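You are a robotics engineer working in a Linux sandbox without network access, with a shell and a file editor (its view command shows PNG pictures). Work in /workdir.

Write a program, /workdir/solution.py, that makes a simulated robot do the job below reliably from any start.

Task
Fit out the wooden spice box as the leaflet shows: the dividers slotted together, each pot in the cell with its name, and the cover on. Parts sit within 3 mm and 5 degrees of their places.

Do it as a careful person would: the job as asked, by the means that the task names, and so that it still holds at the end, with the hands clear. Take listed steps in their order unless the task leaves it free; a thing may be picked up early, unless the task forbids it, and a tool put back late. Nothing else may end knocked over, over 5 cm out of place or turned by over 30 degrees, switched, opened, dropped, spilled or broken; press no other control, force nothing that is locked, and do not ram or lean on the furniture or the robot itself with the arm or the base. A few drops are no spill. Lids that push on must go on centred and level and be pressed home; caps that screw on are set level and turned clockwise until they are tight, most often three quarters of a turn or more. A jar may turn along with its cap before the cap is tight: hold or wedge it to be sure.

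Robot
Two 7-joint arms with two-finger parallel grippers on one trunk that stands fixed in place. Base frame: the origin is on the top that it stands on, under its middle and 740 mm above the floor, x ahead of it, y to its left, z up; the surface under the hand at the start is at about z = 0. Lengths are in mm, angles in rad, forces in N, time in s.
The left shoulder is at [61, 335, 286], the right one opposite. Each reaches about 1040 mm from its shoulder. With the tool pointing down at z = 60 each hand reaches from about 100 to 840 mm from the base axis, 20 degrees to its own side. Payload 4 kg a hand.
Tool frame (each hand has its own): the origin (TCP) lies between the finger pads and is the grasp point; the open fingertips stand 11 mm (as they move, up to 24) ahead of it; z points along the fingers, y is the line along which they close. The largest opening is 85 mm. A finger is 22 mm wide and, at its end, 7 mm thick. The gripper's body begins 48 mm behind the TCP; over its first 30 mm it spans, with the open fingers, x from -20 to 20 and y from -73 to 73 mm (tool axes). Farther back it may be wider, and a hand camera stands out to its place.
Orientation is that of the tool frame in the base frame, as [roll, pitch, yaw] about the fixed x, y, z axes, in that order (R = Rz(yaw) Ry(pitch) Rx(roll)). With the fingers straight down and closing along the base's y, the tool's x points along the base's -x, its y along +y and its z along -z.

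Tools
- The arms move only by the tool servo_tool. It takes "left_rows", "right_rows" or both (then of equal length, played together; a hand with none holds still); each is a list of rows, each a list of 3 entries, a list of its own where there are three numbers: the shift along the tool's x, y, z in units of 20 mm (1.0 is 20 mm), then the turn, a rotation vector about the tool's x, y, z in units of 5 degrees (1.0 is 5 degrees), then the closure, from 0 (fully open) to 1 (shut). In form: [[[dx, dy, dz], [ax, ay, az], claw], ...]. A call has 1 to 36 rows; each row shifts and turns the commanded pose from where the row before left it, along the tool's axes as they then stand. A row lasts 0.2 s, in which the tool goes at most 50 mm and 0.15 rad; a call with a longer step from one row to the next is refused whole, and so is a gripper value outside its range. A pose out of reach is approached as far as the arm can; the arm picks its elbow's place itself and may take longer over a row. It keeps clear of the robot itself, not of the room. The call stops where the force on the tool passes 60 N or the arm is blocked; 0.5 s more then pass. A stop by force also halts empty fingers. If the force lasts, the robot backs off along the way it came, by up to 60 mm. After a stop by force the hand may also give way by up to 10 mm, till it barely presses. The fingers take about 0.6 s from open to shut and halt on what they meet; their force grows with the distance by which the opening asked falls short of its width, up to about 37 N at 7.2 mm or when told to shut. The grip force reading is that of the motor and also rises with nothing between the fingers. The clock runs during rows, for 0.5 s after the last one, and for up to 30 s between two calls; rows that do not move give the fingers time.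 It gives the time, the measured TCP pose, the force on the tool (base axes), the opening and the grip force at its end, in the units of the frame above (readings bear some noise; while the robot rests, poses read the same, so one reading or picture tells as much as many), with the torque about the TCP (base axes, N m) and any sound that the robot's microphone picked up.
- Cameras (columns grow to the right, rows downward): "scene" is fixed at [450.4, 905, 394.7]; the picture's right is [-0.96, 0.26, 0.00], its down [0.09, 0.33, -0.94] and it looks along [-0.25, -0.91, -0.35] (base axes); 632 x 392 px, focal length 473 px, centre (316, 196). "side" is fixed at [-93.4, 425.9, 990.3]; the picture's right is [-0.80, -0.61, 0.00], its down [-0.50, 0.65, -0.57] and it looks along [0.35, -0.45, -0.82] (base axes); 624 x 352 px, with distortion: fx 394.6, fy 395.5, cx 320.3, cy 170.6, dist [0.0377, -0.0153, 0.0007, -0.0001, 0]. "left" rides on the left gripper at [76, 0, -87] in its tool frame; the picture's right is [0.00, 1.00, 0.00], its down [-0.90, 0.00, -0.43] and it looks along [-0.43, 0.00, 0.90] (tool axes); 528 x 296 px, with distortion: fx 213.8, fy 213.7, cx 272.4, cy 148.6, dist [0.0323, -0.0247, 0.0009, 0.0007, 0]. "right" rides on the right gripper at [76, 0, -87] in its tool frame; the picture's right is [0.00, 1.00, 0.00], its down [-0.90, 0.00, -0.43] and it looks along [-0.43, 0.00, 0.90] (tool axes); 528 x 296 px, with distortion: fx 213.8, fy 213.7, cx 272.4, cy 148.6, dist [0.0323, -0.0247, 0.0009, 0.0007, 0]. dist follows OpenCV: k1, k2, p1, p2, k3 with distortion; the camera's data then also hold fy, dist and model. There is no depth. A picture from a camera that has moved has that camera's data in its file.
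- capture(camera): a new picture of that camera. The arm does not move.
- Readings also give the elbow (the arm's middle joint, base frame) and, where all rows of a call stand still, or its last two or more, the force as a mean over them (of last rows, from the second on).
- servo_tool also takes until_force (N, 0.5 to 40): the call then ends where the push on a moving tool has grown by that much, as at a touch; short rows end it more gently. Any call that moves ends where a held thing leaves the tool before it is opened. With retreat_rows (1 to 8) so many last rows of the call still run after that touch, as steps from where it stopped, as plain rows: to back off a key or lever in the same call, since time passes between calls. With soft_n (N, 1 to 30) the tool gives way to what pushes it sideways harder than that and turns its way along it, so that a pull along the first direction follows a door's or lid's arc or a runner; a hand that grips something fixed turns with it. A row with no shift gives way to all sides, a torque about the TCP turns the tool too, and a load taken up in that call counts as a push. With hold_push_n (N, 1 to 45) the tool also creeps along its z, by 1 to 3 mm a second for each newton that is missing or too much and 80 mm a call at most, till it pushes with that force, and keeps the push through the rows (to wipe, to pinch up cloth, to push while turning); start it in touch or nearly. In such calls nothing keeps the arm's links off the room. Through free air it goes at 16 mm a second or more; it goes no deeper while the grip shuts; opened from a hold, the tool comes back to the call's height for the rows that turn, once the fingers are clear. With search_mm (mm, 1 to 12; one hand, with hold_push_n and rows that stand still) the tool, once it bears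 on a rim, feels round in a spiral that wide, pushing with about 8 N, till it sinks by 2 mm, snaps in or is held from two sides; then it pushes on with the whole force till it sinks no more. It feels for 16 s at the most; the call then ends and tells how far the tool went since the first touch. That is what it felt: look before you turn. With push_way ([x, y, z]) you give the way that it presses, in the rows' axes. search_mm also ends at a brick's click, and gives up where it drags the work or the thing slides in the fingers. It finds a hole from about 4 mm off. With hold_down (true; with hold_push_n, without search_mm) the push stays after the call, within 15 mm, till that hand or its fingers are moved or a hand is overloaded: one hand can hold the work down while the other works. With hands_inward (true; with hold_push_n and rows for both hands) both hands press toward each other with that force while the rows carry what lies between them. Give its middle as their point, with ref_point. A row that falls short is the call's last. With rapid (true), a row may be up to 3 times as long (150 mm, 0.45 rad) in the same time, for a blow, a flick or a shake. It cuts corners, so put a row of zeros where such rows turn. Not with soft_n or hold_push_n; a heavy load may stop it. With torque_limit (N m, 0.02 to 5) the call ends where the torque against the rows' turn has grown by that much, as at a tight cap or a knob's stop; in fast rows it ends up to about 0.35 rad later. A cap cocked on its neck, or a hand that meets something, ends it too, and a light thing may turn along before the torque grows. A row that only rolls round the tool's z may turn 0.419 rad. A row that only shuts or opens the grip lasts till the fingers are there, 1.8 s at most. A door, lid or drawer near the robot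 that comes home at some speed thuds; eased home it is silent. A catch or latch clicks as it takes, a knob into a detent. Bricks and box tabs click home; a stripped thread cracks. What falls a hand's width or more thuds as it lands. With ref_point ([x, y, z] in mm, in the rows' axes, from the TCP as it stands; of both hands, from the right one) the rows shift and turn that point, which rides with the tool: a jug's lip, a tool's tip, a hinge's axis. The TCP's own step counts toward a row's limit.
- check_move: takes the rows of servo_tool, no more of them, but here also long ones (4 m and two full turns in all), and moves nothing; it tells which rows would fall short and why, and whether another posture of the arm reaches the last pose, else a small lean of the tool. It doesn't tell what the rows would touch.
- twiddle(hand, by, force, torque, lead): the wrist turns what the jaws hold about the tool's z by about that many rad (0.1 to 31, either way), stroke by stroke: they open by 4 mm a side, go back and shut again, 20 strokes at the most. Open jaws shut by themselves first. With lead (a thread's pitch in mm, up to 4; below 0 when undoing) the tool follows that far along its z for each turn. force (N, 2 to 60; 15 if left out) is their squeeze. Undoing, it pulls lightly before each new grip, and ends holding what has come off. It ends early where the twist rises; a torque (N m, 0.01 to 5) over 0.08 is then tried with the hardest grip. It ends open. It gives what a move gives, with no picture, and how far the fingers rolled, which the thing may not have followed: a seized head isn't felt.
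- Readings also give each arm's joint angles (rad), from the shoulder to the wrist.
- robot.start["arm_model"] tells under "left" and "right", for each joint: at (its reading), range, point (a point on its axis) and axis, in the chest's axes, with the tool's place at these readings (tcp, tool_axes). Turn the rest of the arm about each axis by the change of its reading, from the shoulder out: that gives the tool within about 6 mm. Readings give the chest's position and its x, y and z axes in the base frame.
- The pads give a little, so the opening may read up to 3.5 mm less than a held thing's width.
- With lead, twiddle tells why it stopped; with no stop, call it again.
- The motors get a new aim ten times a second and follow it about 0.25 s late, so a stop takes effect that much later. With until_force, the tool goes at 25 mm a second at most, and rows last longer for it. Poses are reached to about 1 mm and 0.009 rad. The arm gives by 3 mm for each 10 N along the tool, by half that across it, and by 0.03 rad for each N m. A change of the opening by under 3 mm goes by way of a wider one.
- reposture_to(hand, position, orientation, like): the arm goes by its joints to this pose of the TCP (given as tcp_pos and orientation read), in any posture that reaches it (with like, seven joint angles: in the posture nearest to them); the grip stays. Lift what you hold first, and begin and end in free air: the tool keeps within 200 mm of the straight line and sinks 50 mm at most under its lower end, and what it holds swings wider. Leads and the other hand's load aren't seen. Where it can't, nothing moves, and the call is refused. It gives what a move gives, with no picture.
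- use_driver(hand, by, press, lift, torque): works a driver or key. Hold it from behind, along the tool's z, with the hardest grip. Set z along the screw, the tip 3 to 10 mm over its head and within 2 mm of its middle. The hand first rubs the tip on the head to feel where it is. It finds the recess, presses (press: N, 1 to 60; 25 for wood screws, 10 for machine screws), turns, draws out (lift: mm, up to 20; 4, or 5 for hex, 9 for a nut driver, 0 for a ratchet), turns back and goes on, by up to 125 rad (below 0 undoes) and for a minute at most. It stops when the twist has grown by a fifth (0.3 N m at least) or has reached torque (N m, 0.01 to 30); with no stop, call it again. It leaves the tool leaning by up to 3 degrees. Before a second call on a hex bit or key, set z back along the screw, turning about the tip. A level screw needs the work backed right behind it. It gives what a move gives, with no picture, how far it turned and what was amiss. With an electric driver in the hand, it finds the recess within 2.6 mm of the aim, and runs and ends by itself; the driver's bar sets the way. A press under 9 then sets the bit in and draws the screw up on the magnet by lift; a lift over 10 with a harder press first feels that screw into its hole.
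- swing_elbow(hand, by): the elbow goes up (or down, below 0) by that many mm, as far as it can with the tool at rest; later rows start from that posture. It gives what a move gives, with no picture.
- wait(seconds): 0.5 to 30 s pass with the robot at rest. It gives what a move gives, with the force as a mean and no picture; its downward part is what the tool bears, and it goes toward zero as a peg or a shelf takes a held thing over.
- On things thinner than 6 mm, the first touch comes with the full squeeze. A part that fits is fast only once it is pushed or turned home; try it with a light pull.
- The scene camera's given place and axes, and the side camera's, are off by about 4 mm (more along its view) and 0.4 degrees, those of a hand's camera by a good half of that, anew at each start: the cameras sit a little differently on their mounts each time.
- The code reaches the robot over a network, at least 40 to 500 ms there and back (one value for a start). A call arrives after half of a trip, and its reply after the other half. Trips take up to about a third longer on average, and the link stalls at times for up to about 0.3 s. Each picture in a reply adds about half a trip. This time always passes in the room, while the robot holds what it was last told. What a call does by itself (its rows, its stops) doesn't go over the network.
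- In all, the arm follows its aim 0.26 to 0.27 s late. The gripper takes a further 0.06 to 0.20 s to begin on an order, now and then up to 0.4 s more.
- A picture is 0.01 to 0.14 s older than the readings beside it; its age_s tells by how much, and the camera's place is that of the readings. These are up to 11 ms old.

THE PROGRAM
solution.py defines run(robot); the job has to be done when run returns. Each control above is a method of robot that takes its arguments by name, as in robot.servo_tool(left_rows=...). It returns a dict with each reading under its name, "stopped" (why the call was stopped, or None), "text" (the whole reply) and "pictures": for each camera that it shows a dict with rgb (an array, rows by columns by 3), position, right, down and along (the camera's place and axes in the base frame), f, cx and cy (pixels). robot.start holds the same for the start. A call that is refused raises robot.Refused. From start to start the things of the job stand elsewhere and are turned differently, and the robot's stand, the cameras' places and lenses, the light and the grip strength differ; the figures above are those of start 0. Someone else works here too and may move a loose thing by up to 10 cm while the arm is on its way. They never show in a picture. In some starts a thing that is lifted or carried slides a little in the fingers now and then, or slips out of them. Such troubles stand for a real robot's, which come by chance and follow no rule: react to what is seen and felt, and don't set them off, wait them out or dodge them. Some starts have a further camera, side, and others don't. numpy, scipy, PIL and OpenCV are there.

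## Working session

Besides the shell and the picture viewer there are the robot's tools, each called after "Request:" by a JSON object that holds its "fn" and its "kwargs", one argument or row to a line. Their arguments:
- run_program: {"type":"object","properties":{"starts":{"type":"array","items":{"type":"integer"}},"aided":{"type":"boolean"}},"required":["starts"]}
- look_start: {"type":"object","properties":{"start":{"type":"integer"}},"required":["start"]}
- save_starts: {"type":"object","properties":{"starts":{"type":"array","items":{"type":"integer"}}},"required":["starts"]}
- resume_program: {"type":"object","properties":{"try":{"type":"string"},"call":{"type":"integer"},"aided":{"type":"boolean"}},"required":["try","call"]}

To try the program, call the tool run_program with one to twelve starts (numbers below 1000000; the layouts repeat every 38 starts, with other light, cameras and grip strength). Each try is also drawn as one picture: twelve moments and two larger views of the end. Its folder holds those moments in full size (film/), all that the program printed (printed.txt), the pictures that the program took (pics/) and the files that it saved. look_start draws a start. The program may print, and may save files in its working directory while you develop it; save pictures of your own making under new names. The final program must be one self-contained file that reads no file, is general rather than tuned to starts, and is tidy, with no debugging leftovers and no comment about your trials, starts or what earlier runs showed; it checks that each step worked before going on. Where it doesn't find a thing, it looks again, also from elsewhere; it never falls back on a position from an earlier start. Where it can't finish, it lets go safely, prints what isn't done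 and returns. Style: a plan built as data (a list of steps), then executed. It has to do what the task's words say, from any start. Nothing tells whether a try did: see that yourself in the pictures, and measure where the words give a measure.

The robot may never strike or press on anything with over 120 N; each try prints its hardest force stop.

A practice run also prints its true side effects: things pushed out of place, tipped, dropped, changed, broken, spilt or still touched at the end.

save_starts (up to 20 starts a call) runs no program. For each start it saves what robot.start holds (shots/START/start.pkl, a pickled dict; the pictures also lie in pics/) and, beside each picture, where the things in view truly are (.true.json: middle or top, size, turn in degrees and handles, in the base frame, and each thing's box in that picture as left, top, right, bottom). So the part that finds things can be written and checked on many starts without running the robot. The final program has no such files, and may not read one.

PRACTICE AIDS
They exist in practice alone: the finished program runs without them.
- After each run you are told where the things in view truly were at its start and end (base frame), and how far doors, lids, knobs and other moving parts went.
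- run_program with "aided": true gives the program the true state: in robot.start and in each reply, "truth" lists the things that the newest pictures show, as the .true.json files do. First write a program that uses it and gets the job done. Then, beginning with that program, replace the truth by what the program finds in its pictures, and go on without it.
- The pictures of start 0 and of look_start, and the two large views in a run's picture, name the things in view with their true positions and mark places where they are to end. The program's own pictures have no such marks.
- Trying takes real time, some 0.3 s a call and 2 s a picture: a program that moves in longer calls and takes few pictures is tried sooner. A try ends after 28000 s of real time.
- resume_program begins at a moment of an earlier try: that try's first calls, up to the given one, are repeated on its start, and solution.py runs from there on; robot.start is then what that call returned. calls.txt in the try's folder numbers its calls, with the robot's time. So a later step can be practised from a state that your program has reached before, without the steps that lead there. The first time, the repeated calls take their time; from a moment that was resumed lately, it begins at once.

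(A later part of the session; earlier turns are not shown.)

```bash
cd /workdir && cat src/a_head.py src/b_shapes.py
```

```text
"""Fit out the spice box: slot the dividers in, set the six pots in their cells, put the cover on.

Everything is found with the hand cameras. Poses are 4 x 4 matrices in the base frame, lengths
are in mm and angles in rad. The job is the list PLAN at the end of this file.
"""
import copy
import itertools
from collections import namedtuple

import cv2
import numpy as np
from scipy.ndimage import gaussian_filter1d, maximum_filter
from scipy.optimize import linear_sum_assignment
from scipy.spatial.distance import cdist
from scipy.spatial.transform import Rotation

# ---------------------------------------------------------------------------------------------
# The parts. The frames of the box, the cover and the pots lie in the middle of their undersides,
# that of a divider in its very middle; x runs along the long side or the lettering.
# ---------------------------------------------------------------------------------------------
BOX_OUTER, BOX_LIP, BOX_INNER = (103.8, 71.8), (98.25, 66.25), (94.1, 62.1)     # half sizes
FLOOR_Z, SHOULDER_Z, GUIDE_Z, LIP_Z = 8.5, 30.7, 33.7, 37.7
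DOT_RADIUS, DOT_OFFSET = 12.2, -0.95
DIVIDER_HEIGHT, DIVIDER_THICKNESS, NOTCH, CROSSING = 25.6, 4.0, 5.8, 32.0
DIVIDER_HALF = {"long": 93.2, "short": 61.2}
BOARD_Z = 12.0
RACK_Z, SLOT_Z = BOARD_Z + DIVIDER_HEIGHT / 2, FLOOR_Z + DIVIDER_HEIGHT / 2     # of a divider's middle
POT_RADIUS, JAR_RADIUS, WINDOW_RADIUS = 24.5, 23.8, 20.9
POT_HEIGHT, LID_HEIGHT = 47.5, 11.3
COVER_TOP, COVER_WINDOW, COVER_INNER = (103.4, 71.4), (88.3, 56.4), (99.5, 67.2)
COVER_BAR, COVER_HEIGHT, COVER_REST = 8.85, 34.0, 7.0           # it may rest on the edge of a board
KNOB_RADIUS, KNOB_FOOT, KNOB_TOP = 10.8, 45.0, 57.2
LEAFLET_HALF, LEAFLET_SLOPE, LEAFLET_LEAN = 210.0, 306.0, np.radians(30)
CELLS = {"turmeric": (-64.0, 32.0), "chilli": (0.0, 32.0), "cardamom": (64.0, 32.0),
         "salt": (-64.0, -32.0), "mustard": (0.0, -32.0), "cumin": (64.0, -32.0)}
LETTERING = {"turmeric": (30.7, 4.0), "chilli": (30.3, 6.7), "cardamom": (31.0, 3.8),      # width and height
             "salt": (26.2, 7.5), "mustard": (30.5, 4.5), "cumin": (30.5, 6.7)}


class Trouble(Exception):
    """A step did not go as planned."""


class Lost(Trouble):
    """A thing has to be looked for."""

    def __init__(self, name):
        super().__init__(f"the {name} is not in sight")
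        self.name = name


class Dropped(Exception):
    """The fingers don't hold what they should."""


# ---------------------------------------------------------------------------------------------
# Geometry
# ---------------------------------------------------------------------------------------------
DEG = np.pi / 180
DOWN = np.diag([-1.0, 1.0, -1.0, 1.0])


def shift(x=0.0, y=0.0, z=0.0):
    pose = np.eye(4)
    pose[:3, 3] = x, y, z
    return pose


def turn(x=0.0, y=0.0, z=0.0):
    pose = np.eye(4)
    pose[:3, :3] = cv2.Rodrigues(np.array([x, y, z], float))[0]
    return pose


def twist(six):
    """The pose of a shift and a rotation vector."""
    return shift(*six[:3]) @ turn(*six[3:])


def untwist(pose):
    return np.r_[pose[:3, 3], Rotation.from_matrix(pose[:3, :3]).as_rotvec()]


def inverse(pose):
    return np.linalg.inv(pose)


def carry(pose, points):
    return np.asarray(points, float) @ pose[:3, :3].T + pose[:3, 3]


def unit(vectors):
    return vectors / (np.linalg.norm(vectors, axis=-1, keepdims=True) + 1e-12)


def wrap(angle):
    return (angle + np.pi) % (2 * np.pi) - np.pi


def yaw_of(pose):
    return np.arctan2(pose[1, 0], pose[0, 0])


def tilt_of(pose):
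    return np.arccos(np.clip(pose[2, 2], -1, 1))


def slope_and_roll(pose):
    """What is left of an orientation without its yaw: a turn about y, and one about x after it."""
    return turn(y=-np.arcsin(np.clip(pose[2, 0], -1, 1))), turn(x=np.arctan2(pose[2, 1], pose[2, 2]))


def flat(x, y, z, yaw):
    return shift(x, y, z) @ turn(z=yaw)


def pointing_down(point, yaw, lean=0.0):
    """A tool pose; a positive lean swings the fingers toward the camera's side."""
    return flat(*point, yaw) @ DOWN @ turn(y=lean)


def heading(tool):
    """The turn about the vertical of one or more tool poses, which may lean."""
    return np.arctan2(-tool[..., 1, 0] - tool[..., 0, 1], tool[..., 1, 1] - tool[..., 0, 0])


def yaw_and_swing(tool):
    """Split a tool's orientation into its turn about the vertical and its lean."""
    yaw = heading(tool)
    return yaw, untwist(DOWN @ turn(z=-yaw) @ tool)[3:]


def alike(one, other, mm, angle):
    error = untwist(inverse(one) @ other)
    return np.linalg.norm(error[:3]) < mm and np.linalg.norm(error[3:]) < angle


def grid(*axes):
    return np.stack(np.meshgrid(*axes, indexing="ij"), -1).reshape(-1, len(axes))


def best_of(entries):
    """Of tuples that begin with a score, the one with the highest."""
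    return max(entries, key=lambda entry: entry[0])


# ---------------------------------------------------------------------------------------------
# Shapes: what the cameras should see, and what the hands must not hit
# ---------------------------------------------------------------------------------------------
MATERIALS = ["table", "board", "walnut", "beech", "paper", "brass", *CELLS]


def cuboid(material, x, y, z):
    return MATERIALS.index(material), False, np.array([x, y, z], float)


def disc(material, radius, z, x=0.0, y=0.0):
    return MATERIALS.index(material), True, np.array([(x - radius, x + radius), (y - radius, y + radius), z])


def frame(material, outer, inner, z):
    """Four cuboids round a rectangular opening."""
    return ([cuboid(material, (-outer[0], outer[0]), sorted((s * inner[1], s * outer[1])), z) for s in (-1, 1)]
            + [cuboid(material, sorted((s * inner[0], s * outer[0])), (-inner[1], inner[1]), z) for s in (-1, 1)])


class Shape:
    """Cuboids and upright cylinders, square to the shape's own axes."""

    def __init__(self, solids):
        self.material, self.round, spans = map(np.array, zip(*solids))
        self.middle, self.half = spans.mean(-1), np.ptp(spans, axis=-1) / 2
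        self.low, self.high = spans[..., 0].min(0), spans[..., 1].max(0)
        points, tangents = [], []
        for middle, half, is_round in zip(self.middle, self.half, self.round):
            if is_round:
                angles = np.linspace(0, 2 * np.pi, 40, endpoint=False)
                for end in (-1, 1)[int(half[2] < 1):]:
                    points += [middle + half * [np.cos(a), np.sin(a), end] for a in angles]
                    tangents += [[-np.sin(a), np.cos(a), 0] for a in angles]
                continue
            for axis, ends in itertools.product(range(3), grid([-1, 1], [-1, 1])):
                count = max(int(half[axis] / 2), 2)
                shares = (np.arange(count) + 0.5) * 2 / count - 1
                points += [middle + half * np.insert(ends * 1.0, axis, share) for share in shares]
                tangents += [np.eye(3)[axis]] * count
        self.points, self.tangents = np.array(points), np.array(tangents)

    def edges(self, eye):
        """Points and directions of all edges, with the cylinders' outlines as seen from eye."""
        points, tangents = [self.points], [self.tangents]
        for middle, half in zip(self.middle[self.round], self.half[self.round]):
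            out = (eye - middle)[:2]
            count = int(half[2] / 1.5)
            if count and np.hypot(*out) > half[0]:
                sides = np.arctan2(out[1], out[0]) + np.arccos(half[0] / np.hypot(*out)) * np.array([-1, 1])
                angle, share = grid(sides, (np.arange(count) + 0.5) * 2 / count - 1).T
                points.append(middle + half * np.c_[np.cos(angle), np.sin(angle), share])
                tangents.append(np.tile([0.0, 0.0, 1.0], (2 * count, 1)))
        return np.vstack(points), np.vstack(tangents)

    def cast(self, eye, rays):
        """Where rays from eye first meet the shape: distance in ray lengths, material, flat faces' normal."""
        start = (eye - self.middle)[:, None]
        rays = np.where(np.abs(rays) < 1e-9, 1e-9, rays)
        centre, spread = -start / rays, self.half[:, None] / np.abs(rays)
        across = (rays[:, :2] ** 2).sum(-1)
        nearest = -(start[self.round, :, :2] * rays[:, :2]).sum(-1) / across
        chord = nearest ** 2 - ((start[self.round, :, :2] ** 2).sum(-1) - self.half[self.round, :1] ** 2) / across
        centre[self.round, :, :2] = nearest[..., None]
        spread[self.round, :, :2] = (np.sign(chord) * np.sqrt(np.abs(chord)))[..., None]
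        enter = (centre - spread).max(-1)
        enter[(enter > (centre + spread).min(-1)) | (enter < 0)] = np.inf
        solid, each = enter.argmin(0), np.arange(len(rays))
        normal = -np.eye(3)[(centre - spread)[solid, each].argmax(-1)] * np.sign(rays)
        normal[self.round[solid], :2] = 0
        return enter[solid, each], self.material[solid], normal

    def distance(self, points):
        """How far points lie from the shape; far ones are measured from the cuboid round it."""
        def beyond(over):
            return np.linalg.norm(np.maximum(over, 0), axis=-1) + np.minimum(over.max(-1), 0)
        rough = beyond(np.maximum(self.low - points, points - self.high))
        offset = points[rough < 70][:, None] - self.middle
        over = np.abs(offset) - self.half
        over[:, self.round, 0] = np.linalg.norm(offset[:, self.round, :2], axis=-1) - self.half[self.round, 0]
        over[:, self.round, 1] = -np.inf
        rough[rough < 70] = beyond(over).min(-1)
        return rough


def pot_solids(name, x=0.0, y=0.0, z=0.0):
    neck, top = z + POT_HEIGHT - LID_HEIGHT, z + POT_HEIGHT
    return [disc(name, JAR_RADIUS, (z, neck), x, y), disc("brass", POT_RADIUS, (neck, top), x, y),
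            disc(name, WINDOW_RADIUS, (top, top + 0.1), x, y)]


def box_solids():
    solids = frame("walnut", BOX_OUTER, BOX_INNER, (0, SHOULDER_Z))
    solids += frame("walnut", BOX_LIP, BOX_INNER, (SHOULDER_Z, LIP_Z))
    long, wide = BOX_INNER
    solids.append(cuboid("paper", (-long, long), (-wide, wide), (0, FLOOR_Z)))
    solids += [disc(name, DOT_RADIUS, (FLOOR_Z, FLOOR_Z + 0.05), x, y + DOT_OFFSET)
               for name, (x, y) in CELLS.items() if name != "salt"]
    for end, side in grid([-1, 1], [-1, 1]):
        beside = np.sort(side * np.array([2.5, 6.5]))
        solids.append(cuboid("beech", sorted((end * (long - 5), end * long)), beside, (FLOOR_Z, GUIDE_Z)))
        solids += [cuboid("beech", x + beside, sorted((end * (wide - 5), end * wide)), (FLOOR_Z, GUIDE_Z))
                   for x in (-CROSSING, CROSSING)]
    return solids


def divider_shape(half, notches, edge):
    """A strip with notches at these x, cut from its upper edge (1) or its lower one (-1)."""
    thick, cuts = (-DIVIDER_THICKNESS / 2, DIVIDER_THICKNESS / 2), [x + s * NOTCH / 2 for x in notches for s in (-1, 1)]
    whole, notched = (sorted((0, side * DIVIDER_HEIGHT / 2)) for side in (-edge, edge))
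    return Shape([cuboid("beech", (-half, half), thick, whole)]
                 + [cuboid("beech", x, thick, notched) for x in np.reshape([-half, *cuts, half], (-1, 2))])


def cover_shape():
    top = (COVER_HEIGHT - 5, COVER_HEIGHT)
    return Shape(frame("walnut", BOX_OUTER, COVER_INNER, (0, top[0]))
                 + frame("walnut", COVER_TOP, COVER_WINDOW, top)
                 + [cuboid("walnut", (-COVER_WINDOW[0], COVER_WINDOW[0]), (-COVER_BAR, COVER_BAR), top),
                    disc("brass", 7.5, (COVER_HEIGHT, KNOB_FOOT)),
                    disc("brass", KNOB_RADIUS, (KNOB_FOOT, KNOB_TOP))])


SHAPES = {"box": Shape(box_solids()), "cover": cover_shape(),
          "long": divider_shape(DIVIDER_HALF["long"], (-CROSSING, CROSSING), 1),
          "short": divider_shape(DIVIDER_HALF["short"], (0,), -1),
          "leaflet": Shape([cuboid("paper", (-LEAFLET_HALF, LEAFLET_HALF), (0, 2), (0, LEAFLET_SLOPE))]),
          "stand": Shape([cuboid("paper", (-LEAFLET_HALF, LEAFLET_HALF), (z * np.tan(LEAFLET_LEAN), 200), (0, z))
                          for z in (40, 120, 200)]),
          **{name: Shape(pot_solids(name)) for name in CELLS}}


class Thing:
    def __init__(self, kind, pose):
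        self.kind, self.pose, self.shape = kind, pose, SHAPES[kind]

    @property
    def middle(self):
        return carry(self.pose, (self.shape.low + self.shape.high) / 2)

    @property
    def corners(self):
        """The eight corners round each of its solids."""
        return carry(self.pose, self.shape.middle[:, None] + self.shape.half[:, None] * grid(*[(-1, 1)] * 3))

    def distance(self, points):
        return self.shape.distance(carry(inverse(self.pose), points))


def cast(things, eye, rays):
    """Distance, material, upward share of the normal and thing's number for each ray; -1 is no thing."""
    depth, material = np.full(len(rays), np.inf), np.zeros(len(rays), int)
    upward, owner = np.ones(len(rays)), np.full(len(rays), -1)
    for number, thing in enumerate(things):
        start, ways = carry(inverse(thing.pose), eye), rays @ thing.pose[:3, :3]
        low, high = thing.shape.low, thing.shape.high
        miss = np.linalg.norm(np.cross(unit(ways), (low + high) / 2 - start), axis=-1)
        near = np.flatnonzero(miss < np.linalg.norm(high - low) / 2)
        if len(near):
            far, stuff, normal = thing.shape.cast(start, ways[near])
            first = far < depth[near]
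            near = near[first]
            depth[near], material[near], owner[near] = far[first], stuff[first], number
            upward[near] = normal[first] @ thing.pose[2, :3]
    return depth, material, upward, owner
```

```bash
cd /workdir && cat src/e_arm.py
```

```text
# ---------------------------------------------------------------------------------------------
# Room to move: solids measured against a hand made of balls
# ---------------------------------------------------------------------------------------------
def capsule(start, end, radius):
    """The distance function of a rod with round ends."""
    start, along = np.array(start, float), np.subtract(end, start)

    def distance(points):
        share = np.clip((points - start) @ along / (along @ along), 0, 1)
        return np.linalg.norm(points - start - share[..., None] * along, axis=-1) - radius
    return distance


def wall(normal, offset):
    return lambda points: offset - points @ np.array(normal, float)


def hand_balls(gap):
    """Fingers, links, body, camera and wrist as rows of x, y, z, radius, margins included."""
    tip = fingertip(gap)
    balls = [(x, side * (gap / 2 + r), tip - back, r)
             for side in (-1, 1) for x in (-7.5, 0, 7.5)
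             for back, r in ((4, 4), (10, 4.5), (17, 5.5), (25, 7), (34, 9))]
    balls += [(0, side * (gap / 2 + out), z, 24)
              for side in (-1, 1) for out, z in ((10, -42), (14, -60), (0, -75))]
    balls += [(0, 0, -70, 26), (0, 0, -105, 48), (0, 0, -145, 58), (0, 0, -200, 56),
              (0, 0, -255, 56), (0, 0, -310, 64)]
    balls += [(84, 0, -100, 34), (55, 0, -125, 34), (-45, 0, -130, 32),
              (55, -25, -175, 34), (55, 25, -175, 34)]
    return np.array(balls, float)


# ---------------------------------------------------------------------------------------------
# An arm
# ---------------------------------------------------------------------------------------------
OPEN = 85.0
ROW_MM, ROW_RAD, MAX_ROWS = 45.0, 0.14, 34
GRID_MM, GRID_RAD = 1.0, 0.5 * DEG              # the finest steps that the arm takes
SAFE_Z = 85.0                                   # nothing loose on the table is higher
HIGH_Z = 330.0                                  # from here up, an arm may change its posture
CAMERA_AT = np.array([76.0, 0.0, -87.0])
HOMES = {"left": pointing_down((300, 100, 430), 90 * DEG), "right": pointing_down((350, -524, 430), 90 * DEG)}


class Arm:
    def __init__(self, robot, side):
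        self.robot, self.side = robot, side
        self.reading = robot.start
        self.opening = OPEN
        self.load = self.width = None           # balls round what is held, in the tool frame, and how wide it is
        self.eye = Eye()
        model = robot.start["arm_model"][side]
        points = np.vstack([model["point"], model["tcp"]]) + robot.start["chest position"]
        self.shoulder = np.r_[points[0, :2], points[1, 2]]
        links = np.diff(points[[1, 3, 5, 7]], axis=0)
        self.upper, self.fore, self.hand = np.linalg.norm(links, axis=1)
        self.signs = np.ones(7)
        self.signs[::2] = np.sign((np.array(model["axis"])[::2] * np.vstack([[0, 0, 1], links])).sum(1))

    # -- readings --
    @property
    def pose(self):
        pose = shift(*self.reading[self.side + "_tcp_pos"])
        pose[:3, :3] = Rotation.from_euler("xyz", self.reading[self.side + "_orientation"]).as_matrix()
        return pose

    @property
    def gap(self):
        return self.reading[self.side + "_finger_gap"]

    @property
    def force(self):
        return np.array(self.reading[self.side + "_ft_force"])

    @property
    def angles(self):
        return np.array(self.reading[self.side + "_joint angles"])

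    @property
    def wound(self):
        """Whether the shoulder or the wrist has turned over, or the roll is at its end."""
        return min(self.angles[[1, 5]]) < -0.3 or (np.abs(self.angles[[2, 4, 6]]) > [1.25, 1.9, 2.98]).any()

    def holds(self, width):
        return 0.4 < self.gap / width < 1.8

    def solids(self, pose=None, margin=0):
        """This arm, as it stands or at a pose, as something that the other one has to keep away from."""
        elbow = self.reading[self.side + "_elbow"] if pose is None else self.elbow(self.wrist(pose))
        pose = self.pose if pose is None else pose
        return [capsule(start, end, radius + margin) for start, end, radius in (
            (self.shoulder, elbow, 65), (elbow, self.wrist(pose), 65), (self.wrist(pose), carry(pose, [0, 0, -40]), 80),
            (carry(pose, CAMERA_AT), carry(pose, [0, 0, -150]), 45))]

    # -- kinematics, with the elbow up --
    def wrist(self, pose):
        return pose[..., :3, 3] - self.hand * pose[..., :3, 2]

    def bearing(self, point):
        return np.arctan2(point[..., 1] - self.shoulder[1], point[..., 0] - self.shoulder[0])

    def bend(self, wrist):
        """Shoulder and elbow angles that bring the wrist to these points."""
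        out = wrist - self.shoulder
        span = np.linalg.norm(out, axis=-1)
        elbow = np.arccos(np.clip((span ** 2 - self.upper ** 2 - self.fore ** 2)
                                  / (2 * self.upper * self.fore), -1, 1))
        lift = np.arccos(out[..., 2] / span) - np.arctan2(self.fore * np.sin(elbow),
                                                          self.upper + self.fore * np.cos(elbow))
        return lift, elbow

    def elbow(self, wrist):
        lift = self.bend(wrist)[0][..., None]
        outward = unit((wrist - self.shoulder) * [1, 1, 0])
        return self.shoulder + self.upper * (np.sin(lift) * outward + np.cos(lift) * [0, 0, 1])

    def wrist_angles(self, poses):
        """The forearm's turn, the fold between it and the tool, and the tool's roll."""
        wrist = self.wrist(poses)
        ahead, aside = unit(wrist - self.elbow(wrist)), unit(np.cross([0, 0, 1], wrist - self.shoulder))
        rest = np.stack([np.cross(aside, ahead), aside, ahead], -2) @ poses[..., :3, :3]
        return (np.arctan2(rest[..., 1, 2], rest[..., 0, 2]), np.arccos(np.clip(rest[..., 2, 2], -1, 1)),
                np.arctan2(-rest[..., 2, 1], rest[..., 2, 0]))

    def roll(self, poses):
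        """The tool's roll from the middle of its range, counted as a turn about the upward vertical."""
        return -self.wrist_angles(poses)[2]

    def joints(self, pose):
        wrist = self.wrist(pose)
        lift, elbow = self.bend(wrist)
        return self.signs * [self.bearing(wrist), lift, 0, elbow, *self.wrist_angles(pose)]

    def reaches(self, poses, spare=0.0):
        """Which of these poses keep the joints short of their ends and the wrist bent, with so much to spare."""
        wrist = self.wrist(poses)
        elbow, (forearm, fold, roll) = self.bend(wrist)[1], self.wrist_angles(poses)
        return ((elbow > 0.35 + spare) & (elbow < 2.5 - spare / 3) & (fold > 0.2 + spare / 2) & (fold < 1.98 - spare)
                & (np.abs(self.bearing(wrist)) < 2.0 - spare) & (np.abs(forearm) < 1.7 - 2 * spare)
                & (np.abs(roll) < 2.95 - 2.5 * spare))

    @property
    def balls(self):
        return np.vstack([hand_balls(self.gap), self.load]) if self.width else hand_balls(self.gap)

    def room(self, poses, solids, balls):
        """The least clearance from the solids of these balls and the forearm at each pose."""
        centres = np.einsum("nij,kj->nki", poses[:, :3, :3], balls[:, :3]) + poses[:, None, :3, 3]
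        wrist = self.wrist(poses)
        forearm = [wrist + share * (self.elbow(wrist) - wrist) for share in (0.3, 0.65, 1.0)]
        centres = np.concatenate([centres, np.stack(forearm, 1)], 1)
        radii = np.r_[balls[:, 3], 60, 60, 70]
        return np.min([(solid(centres) - radii).min(1) for solid in solids], axis=0)

    def costs(self, stations, solids, gap, least=0.0):
        """How awkward it is to pass each column of these poses; infinite without the least room."""
        costs = np.full(len(stations[0]), np.inf)
        able = np.all([self.reaches(poses, 0.12) for poses in stations], 0)
        room = np.full(len(costs), np.inf)
        for poses in stations:
            if able.any():
                room[able] = np.minimum(room[able], self.room(poses[able], solids, hand_balls(gap)))
                able &= room > least
        poses = stations[0][able]
        lean, elbow = np.arccos(np.clip(-poses[:, 2, 2], -1, 1)), self.bend(self.wrist(poses))[1]
        _, fold, roll = self.wrist_angles(poses)
        costs[able] = (8 * lean + 0.1 * roll ** 2 + np.interp(room[able], [-10, 0, 10], [20, 1.5, 0])
                       + 3 * np.maximum(np.abs(elbow - 1.5) - 0.7, 0) + 3 * np.maximum(0.45 - fold, 0))
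        return costs

    # -- paths --
    def sweep(self, start, end, round_base):
        """Poses from start to end, straight or round the arm's base, turning the way the wrist can."""
        ends = []
        for pose in (start, end):
            wrist, (yaw, swing) = self.wrist(pose), yaw_and_swing(pose)
            bearing = self.bearing(wrist)
            place = [bearing, np.hypot(*(wrist - self.shoulder)[:2]), pose[2, 3]] if round_base else pose[:3, 3]
            rough = bearing + np.pi + self.roll(pose)
            ends.append(np.r_[place, rough + wrap(yaw - rough), swing])
        poses = []
        for state in np.linspace(*ends, 25):
            pose = flat(*state[:4]) @ DOWN @ turn(*state[4:])
            if round_base:
                pose[:2, 3] = (self.shoulder[:2] + self.hand * pose[:2, 2]
                               + state[1] * np.array([np.cos(state[0]), np.sin(state[0])]))
            poses.append(pose)
        return poses

    def route(self, start, end, solids):
        """The lowest clear path between two poses that passes over all loose things, or None."""
        balls = self.balls
        ends = self.room(np.array([start, end]), solids, balls)
        lowest = np.array([(carry(pose, balls[:, :3])[:, 2] - balls[:, 3]).min() for pose in (start, end)])
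        for height in SAFE_Z + np.array([0, 30, 70, 120, 180, 250]):
            rise, fall = np.maximum(height - lowest, 0)
            for round_base in (False, True):
                poses = np.array([shift(z=z) @ start for z in np.linspace(0, rise, 8)]
                                 + self.sweep(shift(z=rise) @ start, shift(z=fall) @ end, round_base)
                                 + [shift(z=z) @ end for z in np.linspace(fall, 0, 8)])
                away = np.linalg.norm(poses[:, None, :3, 3] - [start[:3, 3], end[:3, 3]], axis=-1)
                needed = np.minimum(12, (ends - 1 + 0.15 * np.maximum(away - 40, 0)).min(1))
                if (self.room(poses, solids, balls) >= needed).all() and self.reaches(poses[away.min(1) > 25]).all():
                    return poses
        return None

    def detour(self, start, end, solids):
        """A clear path by way of a pose in free air, or None."""
        rng = np.random.default_rng(0)
        choices = self.sweep(start, end, True)[::12] + [pointing_down(pose[:3, 3], heading(pose)) for pose in (start, end)]
        for spread, near in zip(np.linspace(20, 200, 100), itertools.cycle(choices)):
            via = shift(*rng.normal(0, spread, 2), max(190 - near[2, 3], 0) + rng.uniform(0, 80)) @ near
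            if self.costs([via[None]], solids, self.gap)[0] < np.inf:
                legs = self.route(start, via, solids), self.route(via, end, solids)
                if legs[0] is not None and legs[1] is not None:
                    return np.concatenate(legs)
        return None

    # -- moves --
    def rows(self, steps):
        claw = float(np.clip(1 - self.opening / OPEN, 0, 1))
        return [[(step[:3] / 20).tolist(), (step[3:] / (5 * DEG)).tolist(), claw] for step in steps]

    def send(self, steps, **options):
        """Play steps given in the tool's axes; return why the call was stopped, if it was."""
        self.reading = self.robot.servo_tool(**{self.side + "_rows": self.rows(steps)}, **options)
        if self.width and not self.holds(self.width):
            raise Dropped
        return self.reading["stopped"]

    @staticmethod
    def paced(poses, speed):
        """Steps along the poses that keep within a row's limits and start and end gently."""
        parts = np.array([untwist(inverse(a) @ b) for a, b in zip(poses, poses[1:])])
        effort = np.r_[0, np.cumsum(1e-9 + np.maximum(np.linalg.norm(parts[:, :3], axis=1) / ROW_MM,
                                                      np.linalg.norm(parts[:, 3:], axis=1) / ROW_RAD))]
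        count = int(np.ceil(effort[-1] / speed)) + 1
        pace = np.minimum(np.minimum(np.arange(count), np.arange(count)[::-1]) + 1, 2)
        marks = [poses[0]]
        for at in np.cumsum(pace) / pace.sum() * effort[-1]:
            k = min(np.searchsorted(effort, at) - 1, len(parts) - 1)
            marks.append(poses[k] @ twist(parts[k] * (at - effort[k]) / (effort[k + 1] - effort[k])))
        return [untwist(inverse(a) @ b) for a, b in zip(marks, marks[1:])]

    def follow(self, poses, speed=1.0):
        steps = self.paced(poses, speed) + [np.zeros(6)]
        for first in range(0, len(steps), MAX_ROWS):
            stopped = self.send(steps[first:first + MAX_ROWS])
            if stopped:
                raise Trouble(f"the {self.side} arm was stopped: {stopped}")

    def at(self, pose, mm=8.0, angle=2.5 * DEG):
        return alike(pose, self.pose, mm, angle)

    def go(self, pose, solids):
        """Travel through free air to a pose, and see that the arm gets there in its usual posture."""
        for attempt in range(3):
            if self.pose[2, 3] > HIGH_Z and abs(self.angles[2]) > 0.3:
                self.straighten(self.pose)
            poses = self.route(self.pose, pose, solids)
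            if poses is None:
                poses = self.detour(self.pose, pose, solids)
            if poses is None:
                raise Trouble(f"the {self.side} arm has no clear way")
            self.follow(poses, 0.8 if self.width else 1.0)
            sag = self.elbow(self.wrist(self.pose))[2] - self.reading[self.side + "_elbow"][2]
            if sag > 45 and self.angles[1] > 0:
                self.reading = self.robot.swing_elbow(hand=self.side, by=float(sag))
            if self.at(pose) and (attempt or not self.wound):
                return
            if self.wound:
                self.go_home()
        raise Trouble(f"the {self.side} arm fell short")

    def go_home(self):
        """From any posture: straight up, in toward the shoulder, and by the joints to the arm's home."""
        start = self.pose
        raised = shift(z=max(HIGH_Z - start[2, 3], 0)) @ start
        out = raised[:2, 3] - self.shoulder[:2]
        self.follow([start, raised, shift(*-unit(out) * max(np.hypot(*out) - 350, 0), 380 - raised[2, 3]) @ raised])
        self.straighten(HOMES[self.side])

    def slide(self, pose, speed=0.6):
        """Go straight to a nearby pose."""
        self.follow([self.pose, pose], speed)

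    def step(self, way, rotation=(0, 0, 0), rows=1, rest=1, **options):
        """Shift and turn the tool, along the base's axes, in equal rows; then stand still for some."""
        into = self.pose[:3, :3].T
        return self.send([np.r_[into @ way, into @ rotation] / rows] * rows + [np.zeros(6)] * rest, **options)

    def feel(self, way, force):
        """Go gently by a shift and a turn in the tool's axes; say whether something was met."""
        rows = min(int(np.linalg.norm(way[:3]) / 4) + 1, MAX_ROWS)
        return bool(self.send([way / rows] * rows + [np.zeros(6)], until_force=force))

    def straighten(self, pose):
        """Go by the joints to a pose in free air, with the elbow up and the wrist unwound."""
        self.reading = self.robot.reposture_to(
            hand=self.side, position=pose[:3, 3].tolist(), like=self.joints(pose).tolist(),
            orientation=Rotation.from_matrix(pose[:3, :3]).as_euler("xyz").tolist())

    def set_opening(self, opening):
        self.opening = opening
        self.send([np.zeros(6)])

    def release(self, opening):
        self.load = self.width = None
        self.set_opening(opening)

    def look(self):
        return View(self.robot.capture(camera=self.side)["pictures"][self.side], self.eye, self.pose, self.gap)
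```

```bash
cd /workdir && sed -n 1,420p src/f_job.py
```

```text
# ---------------------------------------------------------------------------------------------
# How the parts are held
# ---------------------------------------------------------------------------------------------
# width: between the pads; opening: to come and go; aim: height over its place at which a part is
# lined up; gates: heights at which it has to be free of touch; press: the force that seats it;
# slack: how far over its place it may seem to be when it is down.
Handling = namedtuple("Handling", "width opening aim gates press slack")
DIVIDER = Handling(DIVIDER_THICKNESS, 15, 33, (27, 23), 8, 2.5)
EDGEWISE = DIVIDER._replace(width=DIVIDER_HEIGHT, opening=34)
POT = Handling(2 * POT_RADIUS, 58, 6, (), 5, 7)
HANDLING = {"long": DIVIDER, "short": DIVIDER, "cover": Handling(2 * KNOB_RADIUS, 44, 11, (4,), 10, 2.5),
            **dict.fromkeys(CELLS, POT)}
HOVER, NEAR = 100.0, 28.0                       # how far back from a grip the hand stops to look
TAKING = 28.0                                   # the opening with which a hand takes a divider from the other
SLIPS = [(0, 2, 0), (0, 8, 0), (6, 0, 0), (-6, 0, 0),       # along the tool's x and z, and degrees about its y
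         *[(0, 3, way * angle) for angle in (10, 20, 32, 45) for way in (1, -1)]]
EASY_LEANS, STEEP_LEANS, ALL_LEANS = range(-30, 31, 10), range(-60, 61, 15), range(-150, 151, 15)
IN_GUIDES = np.array([0.1, 0.2, 8, 0.003, 0.08, 0.002])     # how far a slotted divider may give, in its own axes
IN_HAND = np.array([4, 1, 2, 0.01, 0.05, 0.02])             # how far a part may give, in the tool's axes


def grips_of(kind, leans):
    """Tool poses in a part's frame; the tool may lean about the line along which the fingers close."""
    grips = []
    for lean in np.array(leans) * DEG:
        if kind in DIVIDER_HALF:
            yaws, touch, beyond = (0, 180), (-18, 0, DIVIDER_HEIGHT / 2 - 9), 7 - 9 * abs(np.sin(lean))
        elif kind == "cover":
            yaws, touch, beyond = range(0, 360, 30), (0, 0, KNOB_TOP - 7), 10 - 9 * abs(np.sin(lean))
        else:
            yaws, touch, beyond = range(0, 360, 15), (0, 0, POT_HEIGHT / 2 + 16 * np.cos(lean)), 5.5
        grips += [turn(z=yaw * DEG) @ shift(*touch) @ DOWN @ turn(y=lean)
                  @ shift(z=beyond - fingertip(HANDLING[kind].width)) for yaw in yaws]
    return np.array(grips)


def edge_grips(kind):
    """Tool poses just short of a lying divider's long edges, toward one end, which leaves room for a second hand."""
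    choices = grid(np.arange(36, DIVIDER_HALF[kind] - 5, 10), (-1, 1), (-1, 1), (0, np.pi), np.array(EASY_LEANS) * DEG)
    return np.array([shift(end * x) @ turn(x=face * 90 * DEG) @ turn(z=yaw) @ shift(z=-5) @ turn(y=lean)
                     @ shift(z=-fingertip(DIVIDER_HEIGHT) - 11 * abs(np.tan(lean))) for x, end, face, yaw, lean in choices])


END_GRIPS = np.array([flat(0, 0, POT_HEIGHT / 2, yaw * DEG) @ turn(y=90 * DEG) @ turn(z=side * 90 * DEG)
                      @ shift(z=-8 - fingertip(POT_HEIGHT)) for yaw, side in grid(range(0, 360, 15), (-1, 1))])


OFFERS = np.array([flat(x, y, z, yaw * DEG) @ turn(x=roll * DEG) for x, y, z, yaw, roll in grid(
    (240, 320, 400), (-120, 0, 120), (170, 250, 330), (-40, -20, 0, 20, 40, 140, 160, 180, 200, 220), (-45, 45))])


def handling_of(kind, grip):
    return EDGEWISE if kind in DIVIDER_HALF and abs(grip[2, 1]) > 0.9 else HANDLING[kind]


def balls_round(thing):
    """Balls that fill a thing, as rows of x, y, z, radius."""
    low, high = thing.shape.low, thing.shape.high
    if thing.kind in CELLS:
        return np.c_[carry(thing.pose, np.vstack([ring(16, 10, 8), ring(16, 38, 8)])), np.full(16, 10)]
    radius = 13.0
    axes = [np.linspace(a + radius, b - radius, int((b - a) / 24) + 1) if b - a > 2 * radius else [(a + b) / 2]
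            for a, b in zip(low, high)]
    centres = carry(thing.pose, grid(*axes[:2], axes[2][:1]))
    return np.c_[centres, np.full(len(centres), radius)]


# ---------------------------------------------------------------------------------------------
# What is where
# ---------------------------------------------------------------------------------------------
PARKED = {"left": pointing_down((440, -45, 700), 135 * DEG, 60 * DEG), "right": HOMES["right"]}
LOOKOUTS = [[("right", pointing_down((350, -224, 430), 90 * DEG)),
             ("right", pointing_down((350, -540, 430), 90 * DEG, 30 * DEG)), ("right", HOMES["right"]),
             ("left", HOMES["left"]), ("left", pointing_down((300, 170, 440), 90 * DEG, -20 * DEG))],
            [("right", pointing_down((450, -540, 380), 150 * DEG)), ("right", pointing_down((230, -580, 380), 0)),
             ("right", pointing_down((280, -100, 380), 180 * DEG)),
             ("left", pointing_down((300, 330, 400), 180 * DEG))]]
TABLE = (450, -110), (540, 790), 4              # the middle, half size and cell of a chart of all within reach
KINDS = {"box": "box", "cover": "cover", "long divider": "long", "left divider": "short", "right divider": "short",
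         **{name: name for name in CELLS}}


def viewpoints(point, leans, offsets):
    """Tool poses, turned every way and at these leans, with the camera at these offsets from a point."""
    return np.array([pointing_down(point, yaw * DEG, lean * DEG) @ shift(*offset - CAMERA_AT)
                     for yaw in range(0, 360, 20) for lean in leans for offset in np.array(offsets)])


class Scene:
    """The two arms and what they know of the things on the table."""

    def __init__(self, robot):
        self.robot = robot
        self.arms = {side: Arm(robot, side) for side in ("left", "right")}
        self.things = {}
        self.placed = {}                        # poses in the box's frame of the parts that are in it
        self.held = self.grip = None            # the name of what the working arm holds; its pose in the tool frame
        self.arm = self.arms["right"]
        self.table = None                       # the chart of the survey
        self.fixed = [capsule([0, 0, 0], [0, 0, 40], 70), capsule([0, 0, 80], [-200, 0, 900], 45)]
        self.fixed += [capsule(arm.shoulder * [1, 1, 0], arm.shoulder, 52) for arm in self.arms.values()]

    def others(self, name):
        return [thing for other, thing in self.things.items() if other != name]

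    def model(self, name):
        """A copy of a thing that may be fitted to pictures, and the other things; the box comes with its pots."""
        thing, pots = copy.copy(self.things[name]), [pot for pot in CELLS if name == "box" and pot in self.placed]
        if pots:
            thing.shape = Shape(sum((pot_solids(pot, *self.placed[pot][:3, 3]) for pot in pots), box_solids()))
        return thing, [self.things[other] for other in self.things if other != name and other not in pots]

    def solids(self, but=None):
        """The floor and all that stands on it; only for a divider may the fingers go lower than the boards."""
        return [wall([0, 0, -1], 0 if KINDS.get(but) in DIVIDER_HALF else -BOARD_Z), *self.fixed,
                *[thing.distance for name, thing in self.things.items() if name not in (but, self.held)]]

    def in_the_open(self, places):
        """Those of some places that are not in the robot, the leaflet's stand or a wall."""
        return places[np.min([solid(np.c_[places, np.full(len(places), 25)]) for solid in self.fixed], 0) > 5]

    def partner(self, arm):
        return self.arms["left" if arm.side == "right" else "right"]

    def obstacles(self, arm, but=None):
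        """What an arm has to avoid once the other one is parked."""
        return self.solids(but) + self.partner(arm).solids(PARKED[self.partner(arm).side], 25)

    # -- getting about --
    def rise(self):
        """Bring both hands from wherever they start to above everything."""
        for side in ("right", "left"):
            self.arm = self.arms[side]
            self.arm.go_home()

    def travel(self, arm, pose):
        held = [self.things[self.held].distance] if self.held and arm is not self.arm else []
        arm.go(pose, self.solids() + self.partner(arm).solids() + held)

    def park(self, arm):
        if not arm.at(PARKED[arm.side]):
            self.travel(arm, PARKED[arm.side])

    def go(self, pose):
        """Move the working arm, with the other one out of its way."""
        self.park(self.partner(self.arm))
        self.travel(self.arm, pose)

    def look_at(self, point, height=200, slant=0.55, roll=None, arms=None, away=0):
        """Look at a point from so high over it and at this slant, with the camera so far away from where it is."""
        poses = viewpoints(point, (0, -20, 20, -40, 40), [(slant * height, 0, -height)])
        moved = np.linalg.norm((poses - self.arm.pose)[:, :3] @ np.r_[CAMERA_AT, 1], axis=-1)
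        options = []
        for arm in arms or self.arms.values():
            costs = arm.costs([poses], self.obstacles(arm), arm.gap) + 2 * (arm is not self.arm)
            costs += 0.7 * np.abs(arm.roll(poses) - (arm.roll(arm.pose) if roll is None else roll))
            costs += 0.15 * np.maximum(away - moved, 0)
            options += [(costs[k], arm, poses[k]) for k in np.argsort(costs)[:3] if np.isfinite(costs[k])]
        for _, self.arm, pose in sorted(options, key=lambda option: option[0]):
            if arms is None:
                self.calibrate(self.arm)
            try:
                self.go(pose)
                return self.arm.look()
            except Trouble as trouble:
                print(trouble)
        raise Trouble(f"no camera gets to see the place {np.round(point)}")

    def post_watcher(self):
        """Bring the other hand to where its camera sees the held divider's side."""
        watcher, thing = self.partner(self.arm), self.things[self.held]
        point = thing.middle * [1, 1, 0] + [0, 0, 60]
        offsets = grid([0.4], [-0.6, 0, 0.6], [-1])
        poses = viewpoints(point, range(-45, 76, 15), np.vstack([far * unit(offsets) for far in (220, 280, 360)]))
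        sights = poses[:, :3] @ np.r_[CAMERA_AT, 1] - point
        solids = self.solids() + self.arm.solids(margin=15) + self.arm.solids(shift(z=-70) @ self.arm.pose, 15)
        costs = watcher.costs([poses], solids, watcher.gap) + 0.04 * np.linalg.norm(sights, axis=-1)
        costs += 40 * np.maximum(0.62 - np.abs(unit(sights) @ thing.pose[:3, 1]), 0)
        costs += 40 * np.maximum(np.abs(unit(sights)[:, 2] - 0.6) - 0.15, 0)
        for k in np.argsort(costs)[:min(np.isfinite(costs).sum(), 150)]:
            if watcher.route(watcher.pose, poses[k], solids) is not None:
                return self.travel(watcher, poses[k])
        raise Trouble(f"the {watcher.side} camera doesn't get to see the {self.held}")

    def side_view(self):
        """The other hand's view of the held divider, made to agree with the box where that is in it."""
        watcher = self.partner(self.arm)
        if watcher.at(PARKED[watcher.side]):
            self.post_watcher()
        view, eye, (box, others) = watcher.look(), copy.copy(watcher.eye), self.model("box")
        view.hide([carry(self.arm.pose, corners) for corners in finger_outlines(self.arm.gap) + HAND_OUTLINES])
        view.eye = eye
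        if fit(box, [view], others, FIXED, (7, 4, 2.5, 2), calibrate=eye) < 0.4:
            view.eye = watcher.eye
        return view

    def look_again(self, point, height=200):
        """Look at a point from another side than the working hand's camera does now."""
        roll = self.arm.roll(self.arm.pose)
        return self.look_at(point, height, roll=roll - np.copysign(0.85, roll), arms=[self.arm], away=80)

    def calibrate(self, arm):
        """Learn how an arm's camera sits, from looks at the box from several sides."""
        box, views = self.things["box"], []
        if arm.eye.calibrated:
            return
        way = np.sign(arm.roll(arm.pose)) or 1.0
        for height, slant, roll in ((200, 0.3, 1.5), (200, 0.75, 0), (140, 0.35, 0), (180, 0.3, -1.5)):
            before = box.middle
            views.append(self.look_at(before, height, slant, way * roll, [arm]))
            self.find("box", views[-1])
            self.move("box", flat(*box.pose[:2, 3], 0, yaw_of(box.pose)))
            if len(views) > 1 and np.linalg.norm(box.middle - before) > 14:
                raise Trouble("the box has moved")
        box, others = self.model("box")
        if fit(box, views, others, reaches=(10, 7, 4, 2.5, 2), calibrate=arm.eye) < 0.5:
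            arm.eye.correction = np.eye(4)
            raise Trouble("the looks at the box don't agree")
        self.move("box", box.pose)
        arm.eye.calibrated = True

    # -- finding things --
    def look_out(self, lookouts):
        views = []
        for side, pose in sorted(lookouts, key=lambda lookout: lookout[0] != self.arm.side):
            try:
                self.arm = self.arms[side]
                self.go(pose)
                views.append(self.arm.look())
            except Trouble as trouble:
                print(trouble)
        return views

    def survey(self):
        """Look over the whole table and find all things."""
        views = []
        for lookouts in LOOKOUTS:
            views += self.look_out(lookouts)
            try:
                return self.take_stock(views)
            except Lost as lost:
                print(lost)
        raise Trouble("not all things were found")

    def take_stock(self, views):
        def best(name, pattern, yaws, z=0.0, least=0.5):
            score, pose = Chart(rest, *TABLE).best(pattern, yaws * DEG, shift(z=z))
            if score < least:
                raise Lost(name)
            return pose

        def note(name, *sought):
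            self.things[name] = Thing(KINDS[name], best(name, *sought))
            return [view.beside([self.things[name]]) for view in rest]

        rest = views
        if "leaflet" not in self.things:
            foot = best("leaflet", leaflet_pattern(), np.arange(-165, -14, 1.5), least=0.7)
            self.fixed += [wall(*side) for side in walls(Chart(views, *TABLE), foot)] + [Thing("stand", foot).distance]
            self.things["leaflet"] = Thing("leaflet", foot @ turn(x=-LEAFLET_LEAN))
        rest = [view.beside([self.things["leaflet"]]) for view in views]
        rest = note("cover", PATTERNS["cover"], np.arange(0, 180, 5), COVER_REST)
        rest = note("box", EMPTY_BOX, np.arange(0, 360, 6))
        for name, kind in KINDS.items():
            if kind in DIVIDER_HALF:
                rest = note(name, PATTERNS[kind], np.arange(0, 180, 3), RACK_Z)
        table = Chart(rest, *TABLE)
        self.take_stock_of_pots(views, table)
        self.table = table

    def take_stock_of_pots(self, views, table):
        """Look closely at the likely places till all pots are found, and name them by colour and label."""
        known = [thing for name, thing in self.things.items() if name not in CELLS]
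        pots, close = [], []
        for place in self.in_the_open(pot_places(table, known))[:len(CELLS) + 3]:
            if len(pots) == len(CELLS) or any(np.linalg.norm(pot.middle[:2] - place) < 35 for pot in pots):
                continue
            view = self.look_at(np.r_[place, 30])
            found = [(*find_pot([view], place, known + pots), view)]
            if found[0][0] < 0.6:
                view = self.look_again(np.r_[place, 30])
                found.append((*find_pot([view], place, known + pots), view))
            share, pose, view = best_of(found)
            if share > 0.42:
                pots.append(Thing("salt", pose))
                close.append(view)
        if len(pots) < len(CELLS):
            raise Lost("last pot")
        scores = [[*name_scores(pot.pose, [view], views).values()] for pot, view in zip(pots, close)]
        for name, row in zip(CELLS, linear_sum_assignment(np.transpose(scores), maximize=True)[1]):
            clearness, pose = read_label(name, pots[row].pose, close[row])
            self.things[name] = Thing(name, pose if clearness > LEGIBLE else pots[row].pose)

    def refine(self, name, view, reaches=(4, 2.5, 2), least=0.0):
        """Correct a thing's pose from a view, unless less than a share of its edges fit; give that share."""
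        thing, others = self.model(name)
        if name in CELLS:
            share, thing.pose = fit_pot(name, [thing.pose], [view], others, reaches)
        else:
            level = name != "cover" and view.eye.calibrated
            share = fit(thing, [view], others, ON_TABLE if level else PROPPED, reaches)
        if share >= least:
            self.move(name, thing.pose)
        return share

    def move(self, name, pose):
        """Note a thing's new pose; the box takes along what is in it."""
        self.things[name].pose = pose
        if name == "box":
            for part, place in self.placed.items():
                self.things[part].pose = pose @ place

    def check_name(self, name, view):
        """If the pot taken for this one clearly bears another name, the two change places in the notes."""
        pot = self.things[name]
        other = self.things[name_of(pot.pose, [view])]
        if other is not pot and read_label(other.kind, pot.pose, view)[0] > LEGIBLE + 0.15:
            pot.pose, other.pose = other.pose, pot.pose
            raise Lost(name)

    def locate_pot(self, name, view):
        pot, others = self.things[name], self.others(name)
        if self.refine(name, view, (7, 4, 2.5, 2), least=0.5) >= 0.5:
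            return self.check_name(name, view)
        for place in pot_places(Chart([view.beside(others)], pot.middle[:2], 170, 3), others)[:2]:
            share, pose = find_pot([view], place, others, name)
            unmoved = np.linalg.norm(Thing(name, pose).middle - pot.middle) < 10
            if share > 0.3 and unmoved or share > 0.45 and name_of(pose, [view]) == name:
                return self.move(name, pose)
        raise Lost(name)

    def locate(self, name, view):
        """Find a thing in a close view, though it may have been shifted by a hand's width."""
        if name in CELLS:
            return self.locate_pot(name, view)
        thing, fits = self.things[name], []
        before, (slope, roll) = thing.pose, slope_and_roll(thing.pose)

        def attempt(pose, reaches):
            self.move(name, pose)
            fits.append((self.refine(name, view, reaches), thing.pose))
            return fits[-1][0]

        if max(attempt(before, (3, 2)), attempt(before, (6, 4, 2.5, 2))) < 0.65 or thing.kind in DIVIDER_HALF:
            chart, yaws = Chart([view.beside(self.others(name))], before[:2, 3], 240, 3), np.arange(-45, 46, 3) * DEG
            guess = chart.best(PATTERNS[thing.kind], yaw_of(before) + yaws, shift(z=before[2, 3]) @ slope)[1]
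            attempt(guess @ roll, (12, 8, 5, 3, 2))
        share, pose = best_of(fits)
        found = share > (0.35 if name == "box" and alike(before, pose, 4, 2 * DEG) else 0.45)
        self.move(name, pose if found else before)
        if not found:
            raise Lost(name)

    def find(self, name, view):
        """Locate a thing in a view, or else from higher up and another side."""
        try:
            self.locate(name, view)
        except Lost:
            self.locate(name, self.look_again(self.things[name].middle, 290))

    def search(self, name, place):
        """Look at a place from three sides for a thing that may lie anyhow; say whether it is there."""
        thing, others, point = self.things[name], self.others(name), np.r_[place, 20]
        views, arms = [], self.arms.values() if name == "box" else None
        for roll in np.copysign(1.1, self.arm.roll(self.arm.pose)) * np.array([1, 0, -1]):
            views.append(self.look_at(point, 220, roll=roll, arms=arms, away=80 * bool(views)))
            arms = [self.arm]
        chart = Chart([view.beside(others) for view in views], place, 240, 3)
        if name in CELLS:
            fits = (find_pot(views, place, others, name, (24, 35, 46, 58, 80))
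                    for place in fallen_pot_places(chart, rises=(0, 25, 50)))
        else:
            fits = [fit_fallen(thing.kind, fallen_poses(thing, chart)[:3], views, others)]
        for share, pose in fits:
            if share > 0.45 and (name not in CELLS or name_of(pose, views) == name):
                self.move(name, pose)
                return True
        return False

    def seek(self, name):
        """Look for a thing that has fallen or gone: round its last place, and then all over the table."""
        thing, views = self.things[name], []
        if self.search(name, thing.middle[:2]):
            return
        for lookouts in LOOKOUTS:
            views += [view.beside(self.others(name)) for view in self.look_out(lookouts)]
            chart = Chart(views, *TABLE)
            if name in CELLS:
                taken = [self.things[pot] for pot in CELLS if pot != name]
                places = self.in_the_open(fallen_pot_places(chart, taken))[:4]
            else:
                places = [pose[:2, 3] for pose in fallen_poses(thing, chart)[:1]]
            if any(self.search(name, place) for place in places):
                return
        raise Trouble(f"the {name} is nowhere to be seen")


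# ---------------------------------------------------------------------------------------------
# The work
# ---------------------------------------------------------------------------------------------
class Job(Scene):
    def __init__(self, robot):
        super().__init__(robot)
        self.origin = self.handling = None      # where the held part came from, and how it is held
        self.lost = []                          # the names of things that have to be looked for
        self.tried, self.failed = None, []      # the tool pose being worked at; those at which trouble came up

    # -- choosing --
    def costs(self, arm, name, poses, handling, least=0.0):
        """How awkward it is to take or leave a part at each of these tool poses."""
        costs = arm.costs([poses, poses @ shift(z=-NEAR), poses @ shift(z=-HOVER), shift(z=SAFE_Z) @ poses],
                          self.obstacles(arm, but=name), handling.opening, least)
        for pose in self.failed:
            costs += 5 * (np.abs(poses - pose)[:, :3] < [0.3, 0.3, 0.3, 50]).all((1, 2))
        return costs

    def choose(self, name, grips, goals, least, arms=None, frame=shift(), rolling=False):
        """The arm, grip and goal with which a part is moved most easily, or None.

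        The goals are given in frame. With rolling, each is turned about the part's own axis to suit the grip.
```

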